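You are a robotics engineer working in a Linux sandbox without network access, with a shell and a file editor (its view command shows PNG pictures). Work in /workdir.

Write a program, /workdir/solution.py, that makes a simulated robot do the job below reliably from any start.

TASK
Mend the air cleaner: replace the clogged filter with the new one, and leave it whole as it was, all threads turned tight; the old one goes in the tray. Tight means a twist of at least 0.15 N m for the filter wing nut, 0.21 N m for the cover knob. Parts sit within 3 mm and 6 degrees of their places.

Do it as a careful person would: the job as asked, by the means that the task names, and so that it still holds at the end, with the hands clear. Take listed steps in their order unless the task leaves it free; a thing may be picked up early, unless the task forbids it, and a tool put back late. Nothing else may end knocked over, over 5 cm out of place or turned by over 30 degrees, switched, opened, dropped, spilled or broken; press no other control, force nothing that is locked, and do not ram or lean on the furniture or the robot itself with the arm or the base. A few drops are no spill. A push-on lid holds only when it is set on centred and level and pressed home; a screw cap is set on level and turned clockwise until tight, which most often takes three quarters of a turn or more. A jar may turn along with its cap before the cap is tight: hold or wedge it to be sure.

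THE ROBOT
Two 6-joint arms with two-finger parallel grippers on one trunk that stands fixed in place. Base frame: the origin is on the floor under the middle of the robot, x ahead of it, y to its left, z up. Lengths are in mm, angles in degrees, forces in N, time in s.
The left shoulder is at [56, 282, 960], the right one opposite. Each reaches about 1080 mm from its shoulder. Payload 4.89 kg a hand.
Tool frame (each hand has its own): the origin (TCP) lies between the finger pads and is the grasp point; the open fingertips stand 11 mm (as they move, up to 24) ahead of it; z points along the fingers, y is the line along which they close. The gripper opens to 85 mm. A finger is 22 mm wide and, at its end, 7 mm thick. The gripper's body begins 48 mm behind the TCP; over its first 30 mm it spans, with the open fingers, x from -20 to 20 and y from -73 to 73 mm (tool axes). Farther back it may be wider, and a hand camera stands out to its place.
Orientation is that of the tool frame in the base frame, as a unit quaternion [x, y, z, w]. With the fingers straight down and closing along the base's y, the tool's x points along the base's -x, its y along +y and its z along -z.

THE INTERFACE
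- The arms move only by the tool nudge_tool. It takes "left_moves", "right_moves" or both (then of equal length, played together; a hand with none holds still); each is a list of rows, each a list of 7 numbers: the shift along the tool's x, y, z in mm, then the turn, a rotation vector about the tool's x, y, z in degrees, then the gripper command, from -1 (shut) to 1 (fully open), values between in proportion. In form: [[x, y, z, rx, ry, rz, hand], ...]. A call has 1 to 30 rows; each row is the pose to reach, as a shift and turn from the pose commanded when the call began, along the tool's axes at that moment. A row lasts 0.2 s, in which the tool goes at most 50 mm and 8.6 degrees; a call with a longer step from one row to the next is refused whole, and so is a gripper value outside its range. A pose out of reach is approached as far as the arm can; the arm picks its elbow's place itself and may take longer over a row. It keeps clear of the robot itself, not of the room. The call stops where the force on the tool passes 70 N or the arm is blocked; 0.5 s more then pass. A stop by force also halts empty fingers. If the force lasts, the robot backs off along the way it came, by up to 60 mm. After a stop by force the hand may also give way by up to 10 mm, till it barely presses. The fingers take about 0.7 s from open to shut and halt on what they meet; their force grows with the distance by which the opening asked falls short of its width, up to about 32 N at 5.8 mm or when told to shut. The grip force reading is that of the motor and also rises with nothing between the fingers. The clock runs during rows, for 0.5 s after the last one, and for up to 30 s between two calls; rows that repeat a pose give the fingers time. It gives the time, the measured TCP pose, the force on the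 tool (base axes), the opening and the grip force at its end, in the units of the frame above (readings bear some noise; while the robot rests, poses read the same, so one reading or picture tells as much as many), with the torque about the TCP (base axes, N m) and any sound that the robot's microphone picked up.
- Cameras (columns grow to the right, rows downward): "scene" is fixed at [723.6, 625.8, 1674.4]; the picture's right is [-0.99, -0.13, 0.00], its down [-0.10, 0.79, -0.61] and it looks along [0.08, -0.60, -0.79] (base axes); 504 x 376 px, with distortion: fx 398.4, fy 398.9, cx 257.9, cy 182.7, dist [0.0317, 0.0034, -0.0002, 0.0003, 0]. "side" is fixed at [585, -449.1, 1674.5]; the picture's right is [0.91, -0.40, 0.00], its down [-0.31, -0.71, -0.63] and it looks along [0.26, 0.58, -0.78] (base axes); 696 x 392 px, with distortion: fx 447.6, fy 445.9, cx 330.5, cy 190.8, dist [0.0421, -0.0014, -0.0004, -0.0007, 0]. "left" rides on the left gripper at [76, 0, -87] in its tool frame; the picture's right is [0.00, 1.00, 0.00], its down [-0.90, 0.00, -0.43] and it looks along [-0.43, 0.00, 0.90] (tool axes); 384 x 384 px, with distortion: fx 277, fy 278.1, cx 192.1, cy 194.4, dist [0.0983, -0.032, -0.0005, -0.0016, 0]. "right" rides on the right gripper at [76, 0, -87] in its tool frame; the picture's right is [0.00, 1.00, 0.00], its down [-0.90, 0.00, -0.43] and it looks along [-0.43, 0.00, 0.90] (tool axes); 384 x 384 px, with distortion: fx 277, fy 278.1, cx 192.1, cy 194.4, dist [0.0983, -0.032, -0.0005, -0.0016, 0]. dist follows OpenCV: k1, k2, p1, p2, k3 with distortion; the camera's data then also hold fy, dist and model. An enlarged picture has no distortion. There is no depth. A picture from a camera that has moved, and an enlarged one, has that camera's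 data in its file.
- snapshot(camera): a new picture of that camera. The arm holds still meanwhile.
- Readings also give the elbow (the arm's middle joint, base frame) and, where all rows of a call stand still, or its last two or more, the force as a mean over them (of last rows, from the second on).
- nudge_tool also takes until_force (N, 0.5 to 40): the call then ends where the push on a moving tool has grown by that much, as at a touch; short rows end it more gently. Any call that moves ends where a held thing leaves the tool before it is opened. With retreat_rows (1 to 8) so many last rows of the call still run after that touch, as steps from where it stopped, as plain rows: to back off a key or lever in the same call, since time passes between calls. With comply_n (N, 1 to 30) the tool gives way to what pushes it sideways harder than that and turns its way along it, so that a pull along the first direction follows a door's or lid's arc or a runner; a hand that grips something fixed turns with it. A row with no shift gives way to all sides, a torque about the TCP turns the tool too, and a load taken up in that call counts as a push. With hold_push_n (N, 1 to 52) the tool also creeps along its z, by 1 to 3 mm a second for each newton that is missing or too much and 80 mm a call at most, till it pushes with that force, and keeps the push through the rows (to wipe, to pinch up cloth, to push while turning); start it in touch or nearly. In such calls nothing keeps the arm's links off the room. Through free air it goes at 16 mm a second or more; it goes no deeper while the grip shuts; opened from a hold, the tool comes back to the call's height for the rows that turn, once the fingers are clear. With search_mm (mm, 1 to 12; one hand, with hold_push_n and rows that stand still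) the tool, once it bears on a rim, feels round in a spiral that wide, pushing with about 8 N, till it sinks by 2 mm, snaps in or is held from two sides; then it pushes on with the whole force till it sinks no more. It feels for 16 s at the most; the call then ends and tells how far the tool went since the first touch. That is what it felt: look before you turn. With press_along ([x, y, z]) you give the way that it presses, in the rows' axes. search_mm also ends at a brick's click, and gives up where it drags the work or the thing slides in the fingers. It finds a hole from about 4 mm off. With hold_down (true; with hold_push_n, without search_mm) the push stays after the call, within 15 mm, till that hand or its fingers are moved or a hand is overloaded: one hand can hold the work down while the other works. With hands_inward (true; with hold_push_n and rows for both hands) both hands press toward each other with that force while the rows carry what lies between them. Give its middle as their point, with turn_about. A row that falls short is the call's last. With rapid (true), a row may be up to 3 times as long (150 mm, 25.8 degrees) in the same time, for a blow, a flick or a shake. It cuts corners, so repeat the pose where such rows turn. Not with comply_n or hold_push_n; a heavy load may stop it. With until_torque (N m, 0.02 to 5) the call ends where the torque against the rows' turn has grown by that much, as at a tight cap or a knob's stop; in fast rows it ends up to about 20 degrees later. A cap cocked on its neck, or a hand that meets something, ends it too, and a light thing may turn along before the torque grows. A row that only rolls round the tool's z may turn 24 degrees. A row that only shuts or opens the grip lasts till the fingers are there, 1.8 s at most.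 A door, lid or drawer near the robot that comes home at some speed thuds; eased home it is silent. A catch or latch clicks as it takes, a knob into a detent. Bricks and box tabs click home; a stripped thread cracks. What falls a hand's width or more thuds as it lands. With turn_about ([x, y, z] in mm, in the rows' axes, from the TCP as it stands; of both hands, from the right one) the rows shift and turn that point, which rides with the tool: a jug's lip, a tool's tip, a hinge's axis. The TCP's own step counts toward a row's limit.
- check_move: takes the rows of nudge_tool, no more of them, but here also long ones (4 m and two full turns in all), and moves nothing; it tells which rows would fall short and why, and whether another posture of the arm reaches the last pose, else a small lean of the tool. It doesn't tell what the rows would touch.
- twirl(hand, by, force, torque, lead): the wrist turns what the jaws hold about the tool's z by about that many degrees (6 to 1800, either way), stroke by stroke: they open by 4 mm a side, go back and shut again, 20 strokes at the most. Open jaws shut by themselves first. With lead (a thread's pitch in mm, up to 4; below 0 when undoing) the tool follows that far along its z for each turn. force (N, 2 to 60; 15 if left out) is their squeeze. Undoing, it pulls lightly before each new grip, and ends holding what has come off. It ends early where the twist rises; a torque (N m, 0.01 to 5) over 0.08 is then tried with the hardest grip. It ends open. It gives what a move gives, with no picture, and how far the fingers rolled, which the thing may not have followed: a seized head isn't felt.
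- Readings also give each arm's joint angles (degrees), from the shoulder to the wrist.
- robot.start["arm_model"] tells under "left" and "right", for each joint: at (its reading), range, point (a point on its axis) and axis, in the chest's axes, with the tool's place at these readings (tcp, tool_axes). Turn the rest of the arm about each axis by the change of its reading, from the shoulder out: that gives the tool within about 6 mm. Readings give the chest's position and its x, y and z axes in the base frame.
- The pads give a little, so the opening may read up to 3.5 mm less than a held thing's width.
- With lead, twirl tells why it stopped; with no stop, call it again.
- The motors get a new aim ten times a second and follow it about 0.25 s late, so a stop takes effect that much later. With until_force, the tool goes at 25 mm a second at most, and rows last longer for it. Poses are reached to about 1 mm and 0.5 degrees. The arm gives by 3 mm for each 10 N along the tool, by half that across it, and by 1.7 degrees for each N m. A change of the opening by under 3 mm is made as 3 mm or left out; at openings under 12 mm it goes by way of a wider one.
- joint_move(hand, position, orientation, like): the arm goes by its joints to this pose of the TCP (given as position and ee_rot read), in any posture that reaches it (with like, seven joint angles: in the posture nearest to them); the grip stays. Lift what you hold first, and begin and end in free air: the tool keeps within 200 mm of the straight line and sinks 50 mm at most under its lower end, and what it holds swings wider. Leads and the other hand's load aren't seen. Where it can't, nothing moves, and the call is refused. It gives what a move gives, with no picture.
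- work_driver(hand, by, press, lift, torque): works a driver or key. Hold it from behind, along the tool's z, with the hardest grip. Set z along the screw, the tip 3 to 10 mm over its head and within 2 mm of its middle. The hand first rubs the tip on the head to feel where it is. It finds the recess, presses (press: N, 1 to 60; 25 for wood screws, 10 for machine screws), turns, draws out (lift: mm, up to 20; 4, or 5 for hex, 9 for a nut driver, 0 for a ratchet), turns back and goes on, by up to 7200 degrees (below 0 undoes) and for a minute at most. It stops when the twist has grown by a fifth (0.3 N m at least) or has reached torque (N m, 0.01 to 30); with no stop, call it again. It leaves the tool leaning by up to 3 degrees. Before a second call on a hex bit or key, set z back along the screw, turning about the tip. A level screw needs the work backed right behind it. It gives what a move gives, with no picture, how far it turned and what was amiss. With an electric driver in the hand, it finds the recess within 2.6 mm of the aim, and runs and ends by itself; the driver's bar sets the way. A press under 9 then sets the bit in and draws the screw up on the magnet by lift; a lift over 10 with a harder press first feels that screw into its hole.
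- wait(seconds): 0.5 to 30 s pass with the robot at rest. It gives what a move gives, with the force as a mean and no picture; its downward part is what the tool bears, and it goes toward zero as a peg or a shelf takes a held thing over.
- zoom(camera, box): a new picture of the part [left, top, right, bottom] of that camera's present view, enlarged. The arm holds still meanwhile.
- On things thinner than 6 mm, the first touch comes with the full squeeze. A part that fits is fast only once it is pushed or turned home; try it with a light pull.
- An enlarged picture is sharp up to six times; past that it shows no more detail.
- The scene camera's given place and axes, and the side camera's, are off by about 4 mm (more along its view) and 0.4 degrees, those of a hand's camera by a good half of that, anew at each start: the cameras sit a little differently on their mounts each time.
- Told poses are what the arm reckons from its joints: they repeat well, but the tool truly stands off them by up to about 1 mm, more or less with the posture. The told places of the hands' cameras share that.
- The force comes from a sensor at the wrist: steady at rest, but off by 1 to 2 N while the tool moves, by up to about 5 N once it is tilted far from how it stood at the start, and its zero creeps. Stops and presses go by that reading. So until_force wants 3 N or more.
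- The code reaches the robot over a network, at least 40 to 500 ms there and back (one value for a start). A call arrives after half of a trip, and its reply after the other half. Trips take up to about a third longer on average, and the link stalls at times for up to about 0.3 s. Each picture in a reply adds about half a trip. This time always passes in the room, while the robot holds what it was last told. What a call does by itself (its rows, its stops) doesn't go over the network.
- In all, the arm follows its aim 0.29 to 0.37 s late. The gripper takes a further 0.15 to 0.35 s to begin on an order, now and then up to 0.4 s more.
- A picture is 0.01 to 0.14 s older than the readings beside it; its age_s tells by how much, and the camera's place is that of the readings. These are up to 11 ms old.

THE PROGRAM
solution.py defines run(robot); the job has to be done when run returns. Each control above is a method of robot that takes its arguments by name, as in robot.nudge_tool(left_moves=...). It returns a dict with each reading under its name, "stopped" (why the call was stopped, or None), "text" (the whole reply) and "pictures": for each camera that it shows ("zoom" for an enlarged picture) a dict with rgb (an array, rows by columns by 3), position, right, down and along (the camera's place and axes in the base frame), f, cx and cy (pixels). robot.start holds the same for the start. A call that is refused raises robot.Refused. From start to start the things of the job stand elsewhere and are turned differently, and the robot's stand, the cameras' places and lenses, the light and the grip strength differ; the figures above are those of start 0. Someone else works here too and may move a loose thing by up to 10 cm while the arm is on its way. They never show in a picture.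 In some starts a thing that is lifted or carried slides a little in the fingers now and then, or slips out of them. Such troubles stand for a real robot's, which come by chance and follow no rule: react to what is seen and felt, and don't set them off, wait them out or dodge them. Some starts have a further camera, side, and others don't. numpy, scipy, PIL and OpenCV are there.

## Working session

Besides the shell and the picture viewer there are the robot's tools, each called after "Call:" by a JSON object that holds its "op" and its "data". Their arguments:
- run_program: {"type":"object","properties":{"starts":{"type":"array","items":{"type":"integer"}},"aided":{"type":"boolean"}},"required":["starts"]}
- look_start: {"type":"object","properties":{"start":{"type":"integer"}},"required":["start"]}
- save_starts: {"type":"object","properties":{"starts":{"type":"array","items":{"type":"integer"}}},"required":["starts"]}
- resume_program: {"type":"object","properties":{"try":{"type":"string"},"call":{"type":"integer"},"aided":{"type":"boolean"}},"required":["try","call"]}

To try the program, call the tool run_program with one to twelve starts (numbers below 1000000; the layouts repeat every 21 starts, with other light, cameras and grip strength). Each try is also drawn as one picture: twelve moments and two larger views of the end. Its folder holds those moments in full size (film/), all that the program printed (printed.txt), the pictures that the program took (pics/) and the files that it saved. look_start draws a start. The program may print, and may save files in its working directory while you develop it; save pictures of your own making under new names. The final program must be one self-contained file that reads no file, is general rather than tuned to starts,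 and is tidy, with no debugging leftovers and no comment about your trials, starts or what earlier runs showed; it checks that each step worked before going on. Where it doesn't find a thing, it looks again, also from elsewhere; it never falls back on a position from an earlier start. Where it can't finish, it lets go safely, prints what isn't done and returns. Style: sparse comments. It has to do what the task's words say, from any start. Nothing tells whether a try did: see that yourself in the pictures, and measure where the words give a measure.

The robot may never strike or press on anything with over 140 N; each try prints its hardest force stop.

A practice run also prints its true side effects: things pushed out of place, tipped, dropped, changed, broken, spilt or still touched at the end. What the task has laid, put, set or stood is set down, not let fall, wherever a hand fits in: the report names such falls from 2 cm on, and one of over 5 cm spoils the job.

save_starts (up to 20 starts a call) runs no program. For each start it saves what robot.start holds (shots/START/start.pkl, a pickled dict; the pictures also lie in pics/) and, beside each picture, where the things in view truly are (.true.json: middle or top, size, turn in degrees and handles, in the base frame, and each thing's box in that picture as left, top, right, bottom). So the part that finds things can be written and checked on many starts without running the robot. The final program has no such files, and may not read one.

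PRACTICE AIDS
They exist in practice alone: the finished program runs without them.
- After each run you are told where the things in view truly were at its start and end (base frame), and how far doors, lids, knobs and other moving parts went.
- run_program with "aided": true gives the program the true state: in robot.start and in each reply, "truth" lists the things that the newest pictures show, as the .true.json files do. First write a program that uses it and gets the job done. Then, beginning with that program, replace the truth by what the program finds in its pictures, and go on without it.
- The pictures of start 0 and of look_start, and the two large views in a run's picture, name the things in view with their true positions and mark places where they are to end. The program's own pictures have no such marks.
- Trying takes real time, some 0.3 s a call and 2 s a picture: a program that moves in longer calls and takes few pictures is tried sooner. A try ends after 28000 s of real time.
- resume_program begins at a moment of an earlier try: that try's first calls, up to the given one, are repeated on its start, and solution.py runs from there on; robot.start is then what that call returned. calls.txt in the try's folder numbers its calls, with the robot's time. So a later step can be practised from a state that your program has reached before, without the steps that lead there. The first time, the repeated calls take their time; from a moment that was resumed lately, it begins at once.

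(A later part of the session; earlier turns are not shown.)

```bash
cd /workdir && wc -l src/*.py && cat build.sh && cat src/00_head.py src/10_vision.py
```

```text
   67 src/00_head.py
  253 src/10_vision.py
  122 src/20_parts.py
  200 src/30_arm.py
  166 src/40_job.py
  415 src/50_steps.py
 1223 total
#!/bin/bash
cd /workdir; cat src/*.py > solution.py
[ "$1" = final ] || cat debug_tail.py $2 >> solution.py
python3 -c "import ast;ast.parse(open('solution.py').read());exec(open('solution.py').read())" && wc -l solution.py
"""Replace an air cleaner's filter: undo knob, cover and wing nut, swap the filter, build it up again.

Parts are found by fitting edge models to the pictures. Heights in the models count from the table top.
A stance of a hand is [x, y, z, yaw, lean]; a positive lean tips the fingers away from the camera's side.
"""
import functools
import itertools
from typing import NamedTuple

import cv2
import numpy as np
from scipy.spatial import ConvexHull
from scipy.spatial.transform import Rotation as Rot

UP = np.array([0.0, 0.0, 1.0])
PAD = 80            # border round the edge maps, px
BENCH = 740.0       # first guess of the table's height, until it has been felt
STUD_TOP = 206.0
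BITE = 12.0         # how far the fingertips pass the place where they grip
SKIM = 2.0          # how near they come to what a part rests on
TIGHT = 0.45        # N m
SURE = 0.45         # share of a model's edges that a picture has to show


class Mishap(Exception):
    """A step went wrong in a way that another look and another try may mend."""


class Unfinished(Exception):
    """The job can't be finished."""


def unit(v):
    return v / np.maximum(np.linalg.norm(v, axis=-1, keepdims=True), 1e-9)


def turned(yaw, pitch=0.0):
    return Rot.from_euler('ZY', [yaw, pitch], degrees=True).as_matrix()


def apart(a, b):
    return np.hypot(a[..., 0] - b[..., 0], a[..., 1] - b[..., 1])


class Pose(NamedTuple):
    R: np.ndarray
    t: np.ndarray

    def __call__(self, points):
        return points @ self.R.T + self.t

    def __matmul__(self, other):
        return Pose(self.R @ other.R, self(other.t))

    def inverse(self):
        return Pose(self.R.T, -self.R.T @ self.t)

    def shifted(self, by):
        return Pose(self.R, self.t + by)

    @property
    def yaw(self):
        return np.degrees(np.arctan2(-self.R[0, 1], self.R[1, 1]))

    @property
    def tilt(self):
        return np.degrees(np.arccos(np.clip(self.R[2, 2], -1, 1)))


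def ring(r, z, n=32):
    a = np.arange(n) * 2 * np.pi / n
    return np.c_[r * np.cos(a), r * np.sin(a), np.full(n, z)]


def lathe(*profile):
    return np.vstack([ring(r, z) for r, z in profile])


def block(xs, ys, zs):
    return np.array(list(itertools.product(xs, ys, zs)), float)


def faces(points):
    return np.unique(ConvexHull(points).equations.round(5), axis=0)


def hidden(planes, eye, points):
    """Which points a convex body, given by its face planes, hides from the eye."""
    a = planes[:, :3] @ eye + planes[:, 3]
    b = points @ planes[:, :3].T + planes[:, 3] + 0.15
    t = a / np.where(np.abs(a - b) < 1e-9, 1e-9, a - b)
    enter = np.where(a > b, t, 0).max(1)
    leave = np.where(a < b, t, 1).min(1)
    return np.maximum(enter, 0) < np.minimum(leave, 1)


class Shape:
    """Convex pieces with points along their edges; rims are the (radius, height, facing) of holes."""

    def __init__(self, pieces, rims=(), spacing=1.5):
        self.pieces, self.corners, rows = pieces, np.vstack(pieces), []
        self.planes = [faces(piece) for piece in pieces]
        self.middle = UP * self.corners[:, 2].max() / 2
        self.radius = np.linalg.norm(self.corners - self.middle, axis=1).max()
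        for piece in pieces:
            hull = ConvexHull(piece)
            for i, k in itertools.product(range(len(hull.simplices)), range(3)):
                j = hull.neighbors[i, k]
                normals = hull.equations[[i, j], :3]
                if j > i and normals[0] @ normals[1] < 0.9999:
                    a, b = piece[np.delete(hull.simplices[i], k)]
                    n = max(1, round(np.linalg.norm(b - a) / spacing))
                    rows += [[a + (b - a) * (m + 0.5) / n, unit(b - a), *normals] for m in range(n)]
        for r, z, facing in rims:
            rows += [[p, np.cross(UP, p) / r, UP * facing, UP * facing] for p in ring(r, z, 24)]
        self.points, self.tangents, self.face_a, self.face_b = np.array(rows).transpose(1, 0, 2)
        bend = (self.face_a * self.face_b).sum(1)
        self.rim = bend == 1
        self.sharp = (bend < 0.75) | self.rim

    def foot(self, pose):
        """The point under the middle that is level with the lowest corner."""
        return np.r_[pose(self.middle)[:2], pose(self.corners)[:, 2].min()]

    def resting(self, R, spot):
        pose = Pose(R, np.zeros(3))
        return pose.shifted(spot - self.foot(pose))

    def edges(self, view, pose):
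        """Indices of the edge points that the shape itself doesn't hide."""
        eye = pose.inverse()(view.position)
        a = ((eye - self.points) * self.face_a).sum(1) > 0
        b = ((eye - self.points) * self.face_b).sum(1) > 0
        i = np.flatnonzero((a ^ b) | (a & self.sharp))
        for planes in self.planes:
            i = i[~hidden(planes, eye, self.points[i])]
        return i

    def weights(self, view, pose):
        """Holes tell one end from the other, so their rims count more, the more squarely they are seen."""
        squareness = (unit(pose.inverse()(view.position) - self.points) * self.face_a).sum(1)
        return np.where(self.rim, 4.5 * np.abs(squareness), 1.0)


class View:
    """A picture with its camera. Lens is the camera's error: shift (3), turn (3), focal length (%)."""

    def __init__(self, picture, lens, screens=()):
        self.picture, self.rgb, self.screens = picture, picture['rgb'], screens
        self.size = np.array(self.rgb.shape[1::-1])
        self.centre = np.array([picture['cx'], picture['cy']])
        self.dist = np.array(picture.get('dist', (0, 0, 0, 0)), float)
        self.calibrate(lens)

    def calibrate(self, lens):
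        told = np.array([self.picture[k] for k in ('right', 'down', 'along')])
        self.lens = lens
        self.position = self.picture['position'] + lens[:3] @ told
        self.axes = Rot.from_rotvec(lens[3:6], degrees=True).as_matrix() @ told
        self.f = np.array([self.picture['f'], self.picture.get('fy', self.picture['f'])]) * (1 + lens[6] / 100)

    def shrunk(self, k):
        small = dict(self.picture, rgb=cv2.resize(self.rgb, None, fx=k, fy=k, interpolation=cv2.INTER_AREA))
        small.update({key: small[key] * k for key in ('f', 'fy') if key in small})
        small['cx'], small['cy'] = (self.centre + 0.5) * k - 0.5
        return View(small, self.lens, self.screens)

    def project(self, points):
        q = (points - self.position) @ self.axes.T
        xy = q[..., :2] / np.maximum(q[..., 2:], 1.0)
        r2 = np.minimum((xy ** 2).sum(-1, keepdims=True), 1.2)
        k1, k2, p1, p2 = self.dist[:4]
        p = np.array([p2, p1])
        return self.centre + self.f * (xy * (1 + k1 * r2 + k2 * r2 ** 2 + 2 * (xy @ p)[..., None]) + r2 * p)

    def at_height(self, pixel, z):
        xy = cv2.undistortPoints(((pixel - self.centre) / self.f).reshape(1, 1, 2), np.eye(3), self.dist)
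        ray = np.append(xy, 1) @ self.axes
        return self.position + ray * (z - self.position[2]) / min(ray[2], -0.05)

    def scale(self, point):
        return self.f[0] / max((point - self.position) @ self.axes[2], 1.0)

    def shows(self, points):
        uv = self.project(points)
        ok = ((uv > 3) & (uv < self.size - 4)).all(-1)
        for planes in self.screens:
            ok &= ~hidden(planes, self.position, points)
        return ok

    def tones_at(self, points):
        return sample(self.tones, self.project(points))

    def tones(self):
        """Log brightness, greenness and warmth."""
        r, g, b = cv2.split(cv2.GaussianBlur(np.log(self.rgb.astype(np.float32) + 6), (0, 0), 0.9))
        return cv2.merge([(r + g + b) / 3, 3 * (g - (r + b) / 2), 1.2 * (r - b)])

    def edge_maps(self):
        """For eight directions, how much more an edge stands out near each pixel than round about."""
        gx, gy = cv2.Sobel(self.tones, -1, 1, 0, scale=0.25), cv2.Sobel(self.tones, -1, 0, 1, scale=0.25)
        slopes = [np.linalg.norm(gx * np.cos(a) + gy * np.sin(a), axis=-1) for a in np.arange(8) * np.pi / 8]
        maps = [edginess(slopes[k], slopes[k - 4]).astype(np.float32) for k in range(8)]
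        maps = [(m + cv2.dilate(m, None)) / 2 for m in maps]
        return np.array([np.pad(m - 0.7 * cv2.GaussianBlur(m, (0, 0), 6), (PAD, 2 * PAD)) for m in maps])


def edginess(across, lengthwise):
    strength = np.maximum(across - 1.5 * lengthwise, 0) ** 2
    return strength / (strength + 0.07 ** 2)


def sample(image, uv):
    flat = np.ascontiguousarray(uv, np.float32).reshape(-1, uv.shape[-2], 2)
    out = cv2.remap(image, flat, None, cv2.INTER_LINEAR, borderMode=cv2.BORDER_REPLICATE)
    return out.reshape(*uv.shape[:-1], *image.shape[2:])


def outline(view, shape, pose, i):
    """Pixels of these edge points and the edges' directions there."""
    uv = view.project(pose(shape.points[i]))
    return uv, unit(view.project(pose(shape.points[i] + shape.tangents[i])) - uv)


def match_edges(view, shape, pose, i, reach):
    """For each edge point: the normal in the picture, the best edge pixel along it, and its merit."""
    uv, along = outline(view, shape, pose, i)
    normal = along[:, ::-1] * [1, -1]
    steps = np.arange(-np.ceil(2 * reach) - 2, np.ceil(2 * reach) + 2.1, 0.5)
    line = uv[:, None] + steps[:, None] * normal[:, None]
    profile = np.stack([sample(view.tones, line + k * along[:, None]) for k in (-2, -1, 0, 1, 2)])
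    across = np.linalg.norm((profile[:, :, 4:] - profile[:, :, :-4]).mean(0), axis=-1)
    lengthwise = np.linalg.norm((profile[3:] - profile[:2]).mean(0), axis=-1)[:, 3:-3] * 2 / 3
    a, b, c = across[:, :-2], across[:, 1:-1], across[:, 2:]
    offset = steps[3:-3] + 0.25 * (a - c) / np.minimum(a - 2 * b + c, -1e-6)
    merit = edginess(b, lengthwise) * ((b > a) & (b >= c)) * np.exp(-0.5 * (offset / reach) ** 2)
    best = (np.arange(len(i)), (merit * b ** 0.3).argmax(1))
    return normal, uv + normal * np.where(merit[best] > 0, offset[best], 0)[:, None], merit[best]


def fit(views, shape, pose, spread, axes=np.eye(3)):
    """Refine a pose; gives it and the share of the shape's edges that the pictures bear out.

    Spread is the doubt in shift and turn along the axes; with seven more numbers the lens is refined too.
    """
    spread = np.array(spread, float)
    pivot = pose(shape.middle)

    def place(x):
        turn = Rot.from_rotvec(axes @ x[3:6], degrees=True).as_matrix()
        return Pose(turn @ pose.R, pivot + axes @ x[:3] + turn @ (pose.t - pivot))

    def misfit(x, view, i, normal, pixels):
        if len(x) > 6:
            view.calibrate(x[6:])
        return ((view.project(place(x)(shape.points[i])) - pixels) * normal).sum(1)

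    x = np.r_[np.zeros(6), views[0].lens][:len(spread)]
    for reach in np.geomspace(shape.radius / 16, max(0.45, shape.radius / 70), 6):
        stiffness, pull, merits = np.diag(spread ** -2), x / spread ** 2, []
        for view in views:
            if len(x) > 6:
                view.calibrate(x[6:])
            edges = shape.edges(view, place(x))
            i = edges[view.shows(place(x)(shape.points[edges]))]
            if len(i) < max(20, 0.4 * len(edges)):
                return pose, 0.0
            scale = view.scale(pivot)
            normal, pixels, merit = match_edges(view, shape, place(x), i, max(0.8, reach * scale))
            miss = misfit(x, view, i, normal, pixels)
            slope = np.stack([misfit(x + 0.01 * e, view, i, normal, pixels) - miss for e in np.eye(len(x))]) / 0.01
            weighed = slope * merit / max(scale * reach, 0.8) ** 2
            stiffness, pull = stiffness + weighed @ slope.T, pull + weighed @ miss
            parallels = (np.abs(normal @ normal.T) > 0.97).sum(1)
            merits.append(np.average(merit, weights=shape.weights(view, place(x))[i] / np.sqrt(parallels)))
        x = x - np.linalg.solve(stiffness, pull)
    if len(x) > 6:
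        for view in views:
            view.calibrate(x[6:])
    return place(x), float(np.mean(merits))


def score_map(view, shape, rest, centre, radius):
    """How well the shape, shifted level from rest, suits the edges with its middle at each pixel."""
    tile = min(int(view.f[0] / 10) + 1, 48)
    windows = np.lib.stride_tricks.sliding_window_view(view.edge_maps, (tile, tile), (1, 2))
    score, middle = np.zeros(view.size[::-1] + tile), rest(shape.middle)
    for u, v in itertools.product(range(0, view.size[0], tile), range(0, view.size[1], tile)):
        pixel = np.array([u, v]) + tile / 2
        spot = view.at_height(pixel, middle[2])
        if apart(spot, centre) < radius + tile / view.scale(spot) and view.position[2] > middle[2] + 60:
            pose = rest.shifted(spot - middle)
            i = shape.edges(view, pose)
            uv, along = outline(view, shape, pose, i[::1 + len(i) // 90])
            du, dv = np.clip(np.rint(uv - pixel), -PAD, PAD).astype(int).T
            direction = np.rint(np.arctan2(-along[:, 0], along[:, 1]) * 8 / np.pi).astype(int) % 8
            score[v:v + tile, u:u + tile] = windows[direction, v + PAD + dv, u + PAD + du].mean(0)
    return score


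def search(view, shape, rests, centre, radius, count):
    """Scores and poses, best first, that differ from one of rests by a level shift and lie near centre."""
    view = view.shrunk(min(1.0, 32 / (shape.radius * view.scale(view.at_height(view.size / 2, rests[0].t[2])))))
    peaks = []
    for rest in rests:
        score = score_map(view, shape, rest, centre, radius)
        tops = np.argwhere((score == cv2.dilate(score, None)) & (score > 0.15))
        peaks += [(score[v, u], np.array([u, v]), rest) for v, u in tops]
    found, gap = [], min(radius / 10, 0.6 * shape.radius)
    for score, pixel, rest in sorted(peaks, key=lambda peak: -peak[0]):
        middle = rest(shape.middle)
        spot = view.at_height(pixel, middle[2])
        fresh = all(apart(spot, pose(shape.middle)) > gap for _, pose in found)
        if fresh and apart(spot, centre) < radius and view.shows(spot[None])[0]:
            found.append((score, rest.shifted(spot - middle)))
        if len(found) == count:
            break
    return found
```

```bash
cd /workdir && cat src/20_parts.py src/30_arm.py
```

```text
def wing(sign):
    corners = [(5.5, 1.5), (14.5, 5.5), (19, 12.5), (17.5, 19), (12, 19), (5.5, 9.5)]
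    return np.array([(sign * x, y, z) for x, z in corners for y in (-1.9, 1.9)])


def rounded_square(half, r, z):
    corner = ring(r, z, 16)
    return corner + np.sign(corner.round(6)) * [half - r, half - r, 0]


KNOB = Shape([lathe((16.2, 5.6), (16.2, 15.6), (14.1, 18)), lathe((8, 0), (8, 6.5))], [(3.3, 0, -1)])
COVER = Shape([lathe((29.1, 0), (29.1, 75.5), (27.6, 80.2), (3.6, 82))], [(3.6, 82, 1), (27, 0, -1)])
FILTER = Shape([lathe((23.8, 0), (23.1, 46.5)), lathe((23.8, 46), (23.6, 49.8))], [(3.9, 49.8, 1), (14, 0, -1)])
NUT = Shape([lathe((8.4, 0.4), (8.5, 8.6)), wing(1), wing(-1)], [(3.5, 8.6, 1), (3.5, 0.4, -1)])
TRAY = Shape([np.vstack([rounded_square(57, 10, 0), rounded_square(60, 12, 25)])], spacing=3)
CLEANER = Shape(COVER.pieces + [piece + UP * 82 for piece in KNOB.pieces])

# Upright cylinders (x, y, radius, foot, top) round the engine; x runs from the stud to the crankshaft.
ENGINE = np.array([
    (0, 0, 4, 112, STUD_TOP), (0, 0, 33, 104, 118), (0, 0, 24, 90, 104), (0, 0, 18, 44, 90), (0, 0, 14, 32, 44),
    (45, 0, 20, 66, 92), (155, 0, 88, 0, 120), (155, 0, 103, 120, 178), (155, 0, 82, 178, 212),
    (155, 110, 55, 45, 145), (155, 160, 45, 45, 135), (135, -135, 45, 85, 185), (195, -135, 45, 85, 185),
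    (10, -40, 12, 70, 100), (35, -65, 14, 70, 100), (65, -90, 16, 72, 110), (90, -110, 18, 78, 120),
    *[(63, y, 12, 0, 38) for y in range(-91, 92, 14)],
    *[(x, y, 26, 0, 38) for x in range(80, 240, 30) for y in (-78, 78)],
    *[(x, y, 18, 0, 25) for x in range(70, 240, 24) for y in (-100, 100)]], float)


class Thing:
    """Something to be found; yaws are those at which it looks different."""

    def __init__(self, name, shape, yaws=(0,)):
        self.name, self.shape, self.yaws = name, shape, yaws
        self.pose, self.seen_from = None, None
        self.lost, self.on_stud, self.fallen = True, False, False

    @property
    def middle(self):
        return self.pose(self.shape.middle)

    @property
    def foot(self):
        return self.shape.foot(self.pose)

    def attitudes(self):
        """The ways in which it may rest, each in all its yaws."""
        return [[turned(yaw) for yaw in self.yaws]]

    def cylinders(self):
        corners = self.pose(self.shape.corners)
        return [(*self.middle[:2], apart(corners, self.middle).max(), corners[:, 2].min(), corners[:, 2].max())]


class Tray(Thing):
    def cylinders(self):
        rim = [(a, b, 0) for a in np.linspace(-56, 56, 12) for b in (-57, 57)]
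        return [(x, y, 5, z, z + 25) for x, y, z in self.pose(np.vstack([rim, np.array(rim)[:, [1, 0, 2]]]))]

    def holds(self, part):
        return np.abs(self.pose.inverse()(part.middle)[:2]).max() < 38


class Part(Thing):
    """A part that goes on the stud, with its foot at the height seat.

    Waists are the heights on it where the jaws take it: upright, on its side and upside down.
    Thread is the length that it is screwed, in strokes from one side of sweep to the other.
    Lies are the tilts and rolls at which it may come to rest after a fall.
    """

    def __init__(self, name, shape, seat, opening, waists, thread=0, sweep=0, lies=((90, 0), (180, 0)), yaws=(0,)):
        super().__init__(name, shape, yaws)
        self.seat, self.opening, self.waists = seat, opening, waists
        self.thread, self.sweep, self.lies = thread, sweep, lies
        self.height, self.width = 2 * shape.middle[2], np.ptp(shape.corners[:, 1])
        self.grip = max(waists[0] - BITE, SKIM) + fingertip(self.width)

    def attitudes(self):
        ways = super().attitudes()
        for tilt, roll in self.lies if self.fallen else ():
            ways.append([turned(yaw, tilt) @ turned(roll) for yaw in (range(0, 360, 15) if tilt < 180 else self.yaws)])
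        return ways

    def span(self, direction):
        return np.ptp(self.pose(self.shape.corners) @ direction)

    def grasp_yaws(self):
        """Yaws of the hand at which the jaws can close on the part, each with how far it is from square."""
        if 15 < self.pose.tilt < 165:
            square = np.degrees(np.arctan2(self.pose.R[1, 2], self.pose.R[0, 2]))
        elif self.shape is NUT:
            square = self.pose.yaw
        else:
            return [(yaw, 0) for yaw in range(-135, 136, 15)]
        yaws = [(square + a + b, abs(a)) for a in (0, -15, 15, -30, 30, 90) for b in range(-360, 361, 180)]
        return [(yaw, askew) for yaw, askew in yaws if abs(yaw) < 140]

    def grasps(self):
        """Costs, stances and openings that take the part as it rests; those that can right it cost least."""
        waist = self.pose(UP * np.interp(self.pose.tilt, [0, 90, 180], self.waists))
        for (yaw, askew), lean in itertools.product(self.grasp_yaws(), range(-60, 46, 15)):
            tool = tool_pose([0, 0, 0, yaw, lean])
            width, tips = self.span(tool.R[:, 1]), waist + BITE * tool.R[:, 2]
            tips[2] = max(tips[2], self.foot[2] + SKIM + 11 * abs(tool.R[2, 0]))
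            tilt, next_lean = righting(tool.inverse() @ self.pose)
            cost = min(askew ** 2 / 40, 45) + tilt / 3 + abs(yaw) / 100 + 4 * (lean != 0)
            cost += (abs(lean + 10) + abs(next_lean + 10)) / 20
            openings = np.minimum([max(self.opening, width + 20), width + 14, width + 9], 84)
            for higher, k in itertools.product((0, 7, 14) if self.height > 30 else (0,), range(3 * (width < 76))):
                grasp = backed(np.r_[tips + UP * higher, yaw, lean], fingertip(width))
                yield cost + higher / 3 + 1.5 * k, grasp, openings[k]


def righting(hold):
    """The least tilt at which a part that is held so can be set down, and the hand's lean for that."""
    if abs(hold.R[1, 2]) > 0.7:
        return 90, 0
    upright = np.degrees(np.arctan2(-hold.R[0, 2], -hold.R[2, 2]))
    leans = {turn: (upright + turn + 180) % 360 - 180 for turn in (0, 90, -90, 180)}
    return next((abs(turn), lean) for turn, lean in leans.items() if -68 < lean < 48)


def fingertip(opening):
    return np.interp(opening, [8, 32, 58, 85], [24.4, 23.3, 19.4, 11])


def tool_pose(stance):
    return Pose(turned(stance[3], 180 - stance[4]), np.array(stance[:3], float))


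def backed(stance, by):
    return np.r_[stance[:3] - by * tool_pose(stance).R[:, 2], stance[3:]]


def raised(stance, by):
    return np.r_[stance[:3] + by * UP, stance[3:]]


def between(a, b, step, turn=8.0):
    n = int(np.ceil(max(np.linalg.norm(b[:3] - a[:3]) / step, np.hypot(*(b - a)[3:]) / turn, 1)))
    return [a + (b - a) * k / n for k in range(1, n + 1)]


def hand_balls(opening):
    """Balls (x, y, z, radius) in the tool frame that fill out the fingers, gripper, camera and wrist."""
    tip, half = fingertip(opening), opening / 2
    pads = [(x, half + 4, tip - back, 5.5) for x in (-6, 6) for back in (5, 15, 25)]
    side = np.array(pads + [(0, half + 14, tip - 42, 15), (0, half + 12, tip - 60, 19), (0, 25, -66, 22)])
    body = [(0, 0, -66, 22), (0, 0, -98, 40), (0, 0, -135, 44), (0, 0, -180, 46), (0, 0, -242, 66),
            (45, 0, -112, 25), (78, 0, -98, 34)]
    return np.vstack([side, side * [1, -1, 1, 1], body])


def headroom(stance, balls, table):
    return (tool_pose(stance)(balls[:, :3])[:, 2] - balls[:, 3]).min() - table


def clearance(stances, balls, cylinders):
    centres = np.array([tool_pose(stance)(balls[:, :3]) for stance in stances])[:, :, None]
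    radial = apart(centres, cylinders) - cylinders[:, 2]
    upright = np.maximum(cylinders[:, 3] - centres[..., 2], centres[..., 2] - cylinders[:, 4])
    gap = np.hypot(np.maximum(radial, 0), np.maximum(upright, 0)) + np.minimum(np.maximum(radial, upright), 0)
    return (gap - balls[:, 3:]).min()


class Arm:
    def __init__(self, robot, side):
        start = robot.start
        self.robot, self.side, self.reading = robot, side, start
        self.model = {key: np.array(value, float) for key, value in start['arm_model'][side].items()}
        self.chest = Pose(np.array(start['chest axes']).T, np.array(start['chest position']))
        self.sign = np.sign(self.model['point'][0, 1])
        self.home = np.array([450, 420 * self.sign, 1150, 0, 0])
        self.camera = Camera(robot, side, self)
        self.opening, self.snagged = 85.0, False
        self.held, self.hold, self.gap = None, None, None
        self.sync()

    def read(self, key):
        return np.array(self.reading[f'{self.side}_{key}'], float)

    @property
    def pose(self):
        return Pose(Rot.from_quat(self.read('ee_rot')).as_matrix(), self.read('position'))

    def sync(self):
        """Count further moves from where the tool is, not from where it was sent."""
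        self.aim = R, t = self.pose
        self.stance = np.r_[t, self.aim.yaw, np.degrees(np.arctan2(-R[2, 0], -R[2, 2]))]

    def play(self, stances, **options):
        rows, turn = [], np.zeros(3)
        for stance in stances:
            R, t = self.aim.inverse() @ tool_pose(stance)
            short = Rot.from_matrix(R).as_rotvec(degrees=True)
            turn = min(short, short - 360 * unit(short) * np.any(turn), key=lambda way: np.linalg.norm(way - turn))
            rows.append([*t.tolist(), *turn.tolist(), float(self.opening / 42.5 - 1)])
        self.reading = self.robot.nudge_tool(**{f'{self.side}_moves': rows}, **options)
        self.stance, self.aim = stances[-1], tool_pose(stances[-1])
        stopped = bool(self.reading['stopped']) or np.linalg.norm(self.aim.t - self.pose.t) > 8
        if stopped:
            self.sync()
        if self.held:
            self.held.pose = self.pose @ self.hold
            if self.read('gripper_width') < self.gap - 7:
                part, self.held = self.held, None
                part.lost = part.fallen = True
                raise Mishap(f'the {part.name} slipped out of the fingers')
        return stopped

    def move(self, goal, step=40.0, **options):
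        """Go straight to a stance; tells whether the move was cut short."""
        goal = np.array(goal, float)
        unturned = np.r_[goal[:3], self.stance[3], goal[4]]
        if np.abs(unturned - self.stance).max() < 5 and abs(goal[3] - self.stance[3]) > 8 and goal[4] == 0:
            stances = [unturned] + between(unturned, goal, step, 23.0)
        else:
            stances = between(self.stance, goal, step)
        return any(self.play(stances[i:i + 30], **options) for i in range(0, len(stances), 30))

    def settle(self, goal):
        self.sync()
        self.move(goal)
        for _ in range(3):
            error = goal[:3] - self.pose.t
            if np.abs(error).max() > 0.4:
                self.move(self.stance + np.r_[0.6 * error, 0, 0])
        self.stance, self.aim = goal, tool_pose(goal)

    def jaws(self, opening):
        if opening != self.opening:
            self.opening = opening
            self.play([self.stance])

    def shut(self, part, width):
        opening = self.opening
        self.jaws(0)
        self.gap = self.read('gripper_width')
        if not min(width, part.width) - 6 < self.gap < width + 4:
            part.lost = True
            self.jaws(opening)
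            raise Mishap(f"the jaws didn't close on the {part.name}")

    def take(self, part):
        """Count the part between the shut jaws as held; they centre it along their line."""
        hold = self.pose.inverse() @ part.pose
        self.held, self.hold = part, hold.shifted([0, -hold(part.shape.middle)[1], 0])
        part.on_stud = False

    def holds_plainly(self):
        tilt, lean = righting(self.hold)
        return tilt == 0 and abs(lean) < 4

    def release(self, opening):
        self.held = None
        self.jaws(opening)

    def balls(self):
        if not self.held:
            return hand_balls(self.opening)
        shape = self.held.shape
        points = self.hold(np.vstack([shape.corners[::3], shape.corners[::8] * [0.4, 0.4, 1]]))
        return np.vstack([hand_balls(self.gap), np.c_[points, np.full(len(points), 8.0)]])

    def screens(self):
        """Face planes of the fingers, which hide things from the hand's camera."""
        half = self.read('gripper_width') / 2
        tip = fingertip(2 * half)
        finger = np.vstack([block((-12, 12), (half - 0.3, half + 9), (tip + 1, tip - 38)),
                            block((-16, 16), (half + 1, half + 36), (tip - 45, tip - 70))])
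        return [faces(self.pose(finger * [1, side, 1])) for side in (1, -1)]

    def reaches(self, stance):
        model, goal = self.model, self.chest.inverse() @ tool_pose(stance)
        margin = np.array([5, 5, 0, 14, 5, 5, 5])
        angles = model['at']
        for _ in range(14):
            link, columns = Pose(np.eye(3), np.zeros(3)), []
            turns = Rot.from_rotvec(model['axis'] * (angles - model['at'])[:, None], degrees=True).as_matrix()
            for turn, point, axis in zip(turns, model['point'], model['axis']):
                columns.append((link(point), link.R @ axis))
                link = link @ Pose(turn, point - turn @ point)
            tool = link @ Pose(model['tool_axes'].T, model['tcp'])
            error = np.r_[goal.t - tool.t, 200 * Rot.from_matrix(goal.R @ tool.R.T).as_rotvec()]
            if np.linalg.norm(error) < 1:
                return True
            points, axes = np.array(columns).transpose(1, 0, 2)
            J = np.c_[np.cross(axes, tool.t - points), 200 * axes]
            change = np.degrees(np.linalg.solve(J @ J.T + 30 * np.eye(7), J @ error))
            angles = angles + change * min(1, 40 / np.abs(change).max())
            angles = np.clip(angles, model['range'][:, 0] + margin, model['range'][:, 1] - margin)
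        return False


class Camera:
    def __init__(self, robot, name, arm=None):
        self.robot, self.name, self.arm = robot, name, arm
        self.lens, self.latest = np.zeros(7), None
        self.first = first = robot.start['pictures'][name]
        self.mount = Pose(np.array([first[k] for k in ('right', 'down', 'along')]).T, np.array(first['position']))
        if arm:
            self.mount = arm.pose.inverse() @ self.mount

    def view(self, picture, subject=None):
        screens = self.arm.screens() if self.arm else []
        if self.arm and self.arm.held not in (None, subject):
            screens.append(faces(self.arm.held.pose(self.arm.held.shape.corners)))
        self.latest = View(picture, self.lens, screens)
        return self.latest

    def snapshot(self):
        return self.view(self.robot.snapshot(camera=self.name)['pictures'][self.name])

    def zoom(self, point, radius, subject=None):
        R, t = self.arm.pose @ self.mount if self.arm else self.mount
        whole = View(dict(self.first, position=t, right=R[:, 0], down=R[:, 1], along=R[:, 2]), self.lens)
        half = np.clip(1.15 * radius * whole.scale(point), whole.size.min() / 12, whole.size.min() / 2)
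        u, v = np.clip(whole.project(point), half, whole.size - half)
        reply = self.robot.zoom(camera=self.name, box=[int(u - half), int(v - half), int(u + half), int(v + half)])
        return self.view(reply['pictures']['zoom'], subject)
```

```bash
cd /workdir && cat src/40_job.py
```

```text
class Workshop:
    """What is known of the bench, and the looking and travelling that every step needs."""

    def __init__(self, robot):
        self.robot = robot
        self.arms = [Arm(robot, 'left'), Arm(robot, 'right')]
        self.fixed = [Camera(robot, name) for name in ('scene', 'side') if name in robot.start['pictures']]
        self.knob = Part('knob', KNOB, 194, 52, (10.6, 10.6, 10.6), thread=6, sweep=135,
                         lies=((34, 0), (90, 0), (180, 0)))
        self.cover = Part('cover', COVER, 112, 82, (63, 55, 19))
        self.nut = Part('wing nut', NUT, 168, 50, (4.5, 12.5, 4.5), thread=6, sweep=90, yaws=range(0, 180, 12),
                        lies=((90, 70), (90, 90), (90, 110), (120, 90)))
        self.old = Part('clogged filter', FILTER, 118, 72, (38, 32, 12))
        self.new = Part('new filter', FILTER, 118, 72, (38, 32, 12))
        self.tray = Tray('tray', TRAY, range(0, 90, 8))
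        self.things = [self.knob, self.cover, self.nut, self.old, self.new, self.tray]
        self.stud, self.heading = np.array([800.0, 0.0, BENCH]), None
        self.cells = np.dstack(np.meshgrid(np.arange(400, 1100, 10), np.arange(-900, 900, 10), [0.0]))
        self.bench_seen = np.zeros(self.cells.shape[:2], bool)

    @property
    def table(self):
        return self.stud[2]

    def ranked(self, favourite):
        return sorted(self.arms, key=lambda arm: arm is not favourite)

    def holder(self, part):
        return next((arm for arm in self.arms if arm.held is part), None)

    def obstacles(self, without=None):
        if self.heading is None:
            return np.array([(800, 0, 2000, 0, self.table + 230)])
        engine = ENGINE + [0, 0, 0, self.table, self.table]
        engine[:, :2] = engine[:, :2] @ turned(self.heading)[:2, :2].T + self.stud[:2]
        around = [thing for thing in self.things if thing.pose and not thing.lost and thing is not without]
        return np.vstack([engine] + [thing.cylinders() for thing in around])

    def route(self, arm, goal):
        """The shortest clear way that rises, crosses and sinks; if need be, it turns upright half way."""
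        start, balls = arm.stance, arm.balls()
        if apart(start, goal) < 4 and np.abs(goal - start)[3:].max() < 4:
            return [goal]
        cylinders = np.vstack([self.obstacles(arm.held), (800, 0, 2000, 0, self.table)])
        heights = self.table + np.arange(70, 380, 15)
        tops = [[end] + [raised(end, z - end[2]) for z in heights if z > end[2]] for end in (start, goal)]
        ways = []
        for a, b in itertools.product(*tops):
            x, y, z = *(a + b)[:2] / 2, max(a[2], b[2])
            vias = [[x, y, z], [min(x, self.stud[0] - 150), y, z]]
            options = [[a, b]] + [[a, np.r_[via, a[3], 0], np.r_[via, b[3], 0], b] for via in vias]
            ways += options[2:] if arm.snagged else options
        reaches = functools.cache(lambda stance: stance == tuple(start) or arm.reaches(np.array(stance)))
        for way in sorted(ways, key=lambda w: np.linalg.norm(np.diff([start, *w, goal], axis=0)[:, :3], axis=1).sum()):
            if clearance(way, balls, cylinders) > 8 and all(reaches(tuple(stance)) for stance in way):
                path = [stance for a, b in zip(way, way[1:]) for stance in between(a, b, 15)]
                if clearance(path, balls, cylinders) > 8 and all(reaches(tuple(stance)) for stance in path[2::3]):
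                    return way + [goal]
        return None

    def travel(self, arm, goal, alone=True):
        for other in self.arms:
            if alone and other is not arm and apart(other.stance, other.home) > 20:
                self.travel(other, other.home, alone=False)
        arm.sync()
        way = self.route(arm, np.array(goal, float))
        arm.snagged = False
        if not way:
            raise Mishap('there is no clear way for the arm')
        for stance in way:
            gently = arm.held or apart(stance, arm.stance) < 4
            if np.abs(stance - arm.stance).max() > 0.2 and arm.move(stance, step=18 if gently else 35):
                arm.snagged = True
                raise Mishap('the arm was stopped on its way')

    def note_bench(self, view):
        points = (self.cells + UP * self.table).reshape(-1, 3)
        green = view.shows(points) & (view.tones_at(points)[:, 1] > 0.17)
        self.bench_seen |= green.reshape(self.bench_seen.shape)

    def inspect(self, camera, thing, pose, radius=16, doubt=0):
        """Best pose and quality of the thing in an enlarged picture of that place; doubt is that of its height."""
        shape, foot = thing.shape, thing.shape.foot(pose)
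        view = camera.zoom(pose(shape.middle), shape.radius + radius / 2)
        seeds, fits = [pose], []
        for attitude in thing.attitudes():
            rests = [shape.resting(R, foot) for R in attitude]
            seeds += [seed for _, seed in search(view, shape, rests, foot, radius, 4)]
        for seed in seeds:
            wobble = 6 if 15 < seed.tilt < 165 else 0.1
            fits.append(fit([view], shape, seed, [5, 5, max(doubt, 4), wobble, wobble, 10]))
        pose, quality = max(fits, key=lambda result: result[1])
        if not doubt:
            ray = pose(shape.middle) - view.position
            pose = pose.shifted(ray * (foot[2] - shape.foot(pose)[2]) / ray[2])
        return pose, quality

    def confirm(self, camera, thing, radius=16):
        """Look closely where the thing should be, and correct its pose."""
        pose, quality = self.inspect(camera, thing, thing.pose, radius)
        if quality < (0.33 if apart(pose(thing.shape.middle), thing.middle) < 5 else SURE):
            thing.lost = True
            raise Mishap(f"the {thing.name} isn't where it was")
        thing.pose = pose

    def viewpoints(self, centre):
        """Yields cameras that see the surroundings of centre, bringing a hand's camera about as needed."""
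        yield from [arm.camera for arm in self.arms if apart(arm.stance, arm.home) > 20]
        yield from self.fixed
        for dx, dy, yaw in ((-70, 0, 0), (-170, 0, 0), (-90, 150, -35), (-90, -150, 35), (-120, 320, 0), (-120, -320, 0)):
            for arm in sorted(self.arms, key=lambda a: (not a.held, apart(a.home, centre + [0, dy, 0]))):
                stances = [np.r_[centre[:2] + [dx - back, dy], self.table + 300, yaw, 0] for back in (0, 50, 100)]
                stance = next((s for s in stances if arm.reaches(s) and self.route(arm, s)), None)
                if stance is not None:
                    self.travel(arm, stance)
                    if not arm.held:
                        arm.jaws(85)
                    yield arm.camera
                    break

    def plausible(self, thing, spot, eye):
        """Whether the thing could be seen at that spot: on the bench, in reach, and not in or behind another."""
        cylinders = self.obstacles(thing) if self.heading is not None else np.zeros((0, 5))
        ray = spot + np.arange(0, 250, 6)[:, None, None] * unit(eye - spot)
        within = (apart(ray, cylinders) < 0.8 * cylinders[:, 2]) & (cylinders[:, 3] < ray[..., 2])
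        return (spot[0] > self.stud[0] - 215 and not (within & (ray[..., 2] < cylinders[:, 4])).any()
                and self.bench_seen[apart(self.cells, spot) < thing.shape.radius + 60].any()
                and any(arm.reaches(np.r_[spot, 0, 45]) for arm in self.arms))

    def find(self, thing, heights=(0,), doubt=0):
        """Look for the thing from place after place; one that has fallen has to show more clearly."""
        shape, best, found = thing.shape, SURE + 0.05, None
        centre, radius = (thing.middle, 300) if thing.pose and not thing.fallen else (self.stud, 700)
        turns = [R for attitude in thing.attitudes() for R in attitude]
        rests = [shape.resting(R, UP * (self.table + height)) for height in heights for R in turns]
        for camera in self.viewpoints(centre):
            view = camera.snapshot()
            self.note_bench(view)
            seeds = [seed for score, seed in search(view, shape, rests, centre, radius, 16) if score > 0.3]
            for seed in [seed for seed in seeds if self.plausible(thing, seed(shape.middle), view.position)][:4]:
                if best < 0.68:
                    pose, quality = self.inspect(camera, thing, seed, 0.4 * shape.radius, doubt)
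                    if quality > best and self.plausible(thing, pose(shape.middle), view.position):
                        best, found, thing.seen_from = quality, pose, view.position
            if found and (best > 0.65 or not thing.fallen):
                break
        if not found:
            trouble, thing.fallen = Unfinished if thing.fallen else Mishap, True
            raise trouble(f"the {thing.name} can't be found")
        thing.pose, thing.lost, thing.on_stud = found, False, False

    def free_spot(self, arms, near, part):
        """A roomy place on the table, well off its edges, that all these arms reach."""
        seen = cv2.morphologyEx(self.bench_seen.astype(np.uint8), cv2.MORPH_CLOSE, np.ones((3, 3)))
        edge = 10 * cv2.distanceTransform(np.pad(seen, 1), cv2.DIST_L2, 5)[1:-1, 1:-1]
        beside = (edge > 40) & (self.cells[..., 0] > self.stud[0] - 135)
        spots, cylinders = self.cells[beside] + UP * self.table, self.obstacles(part)
        gaps = (apart(spots[:, None], cylinders) - cylinders[:, 2]).min(1)
        room = np.min([edge[beside] / 80, gaps / 95, apart(spots, self.stud) / 170, np.ones(len(spots))], axis=0)
        for i in np.argsort(apart(spots, near) - 500 * room)[::2]:
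            stances = [np.r_[spots[i] + UP * z, 0, 0] for z in (200, 20)]
            if gaps[i] > 55 and all(arm.reaches(stance) for stance in stances for arm in arms):
                return spots[i]
        raise Unfinished(f'there is no free place for the {part.name}')
```

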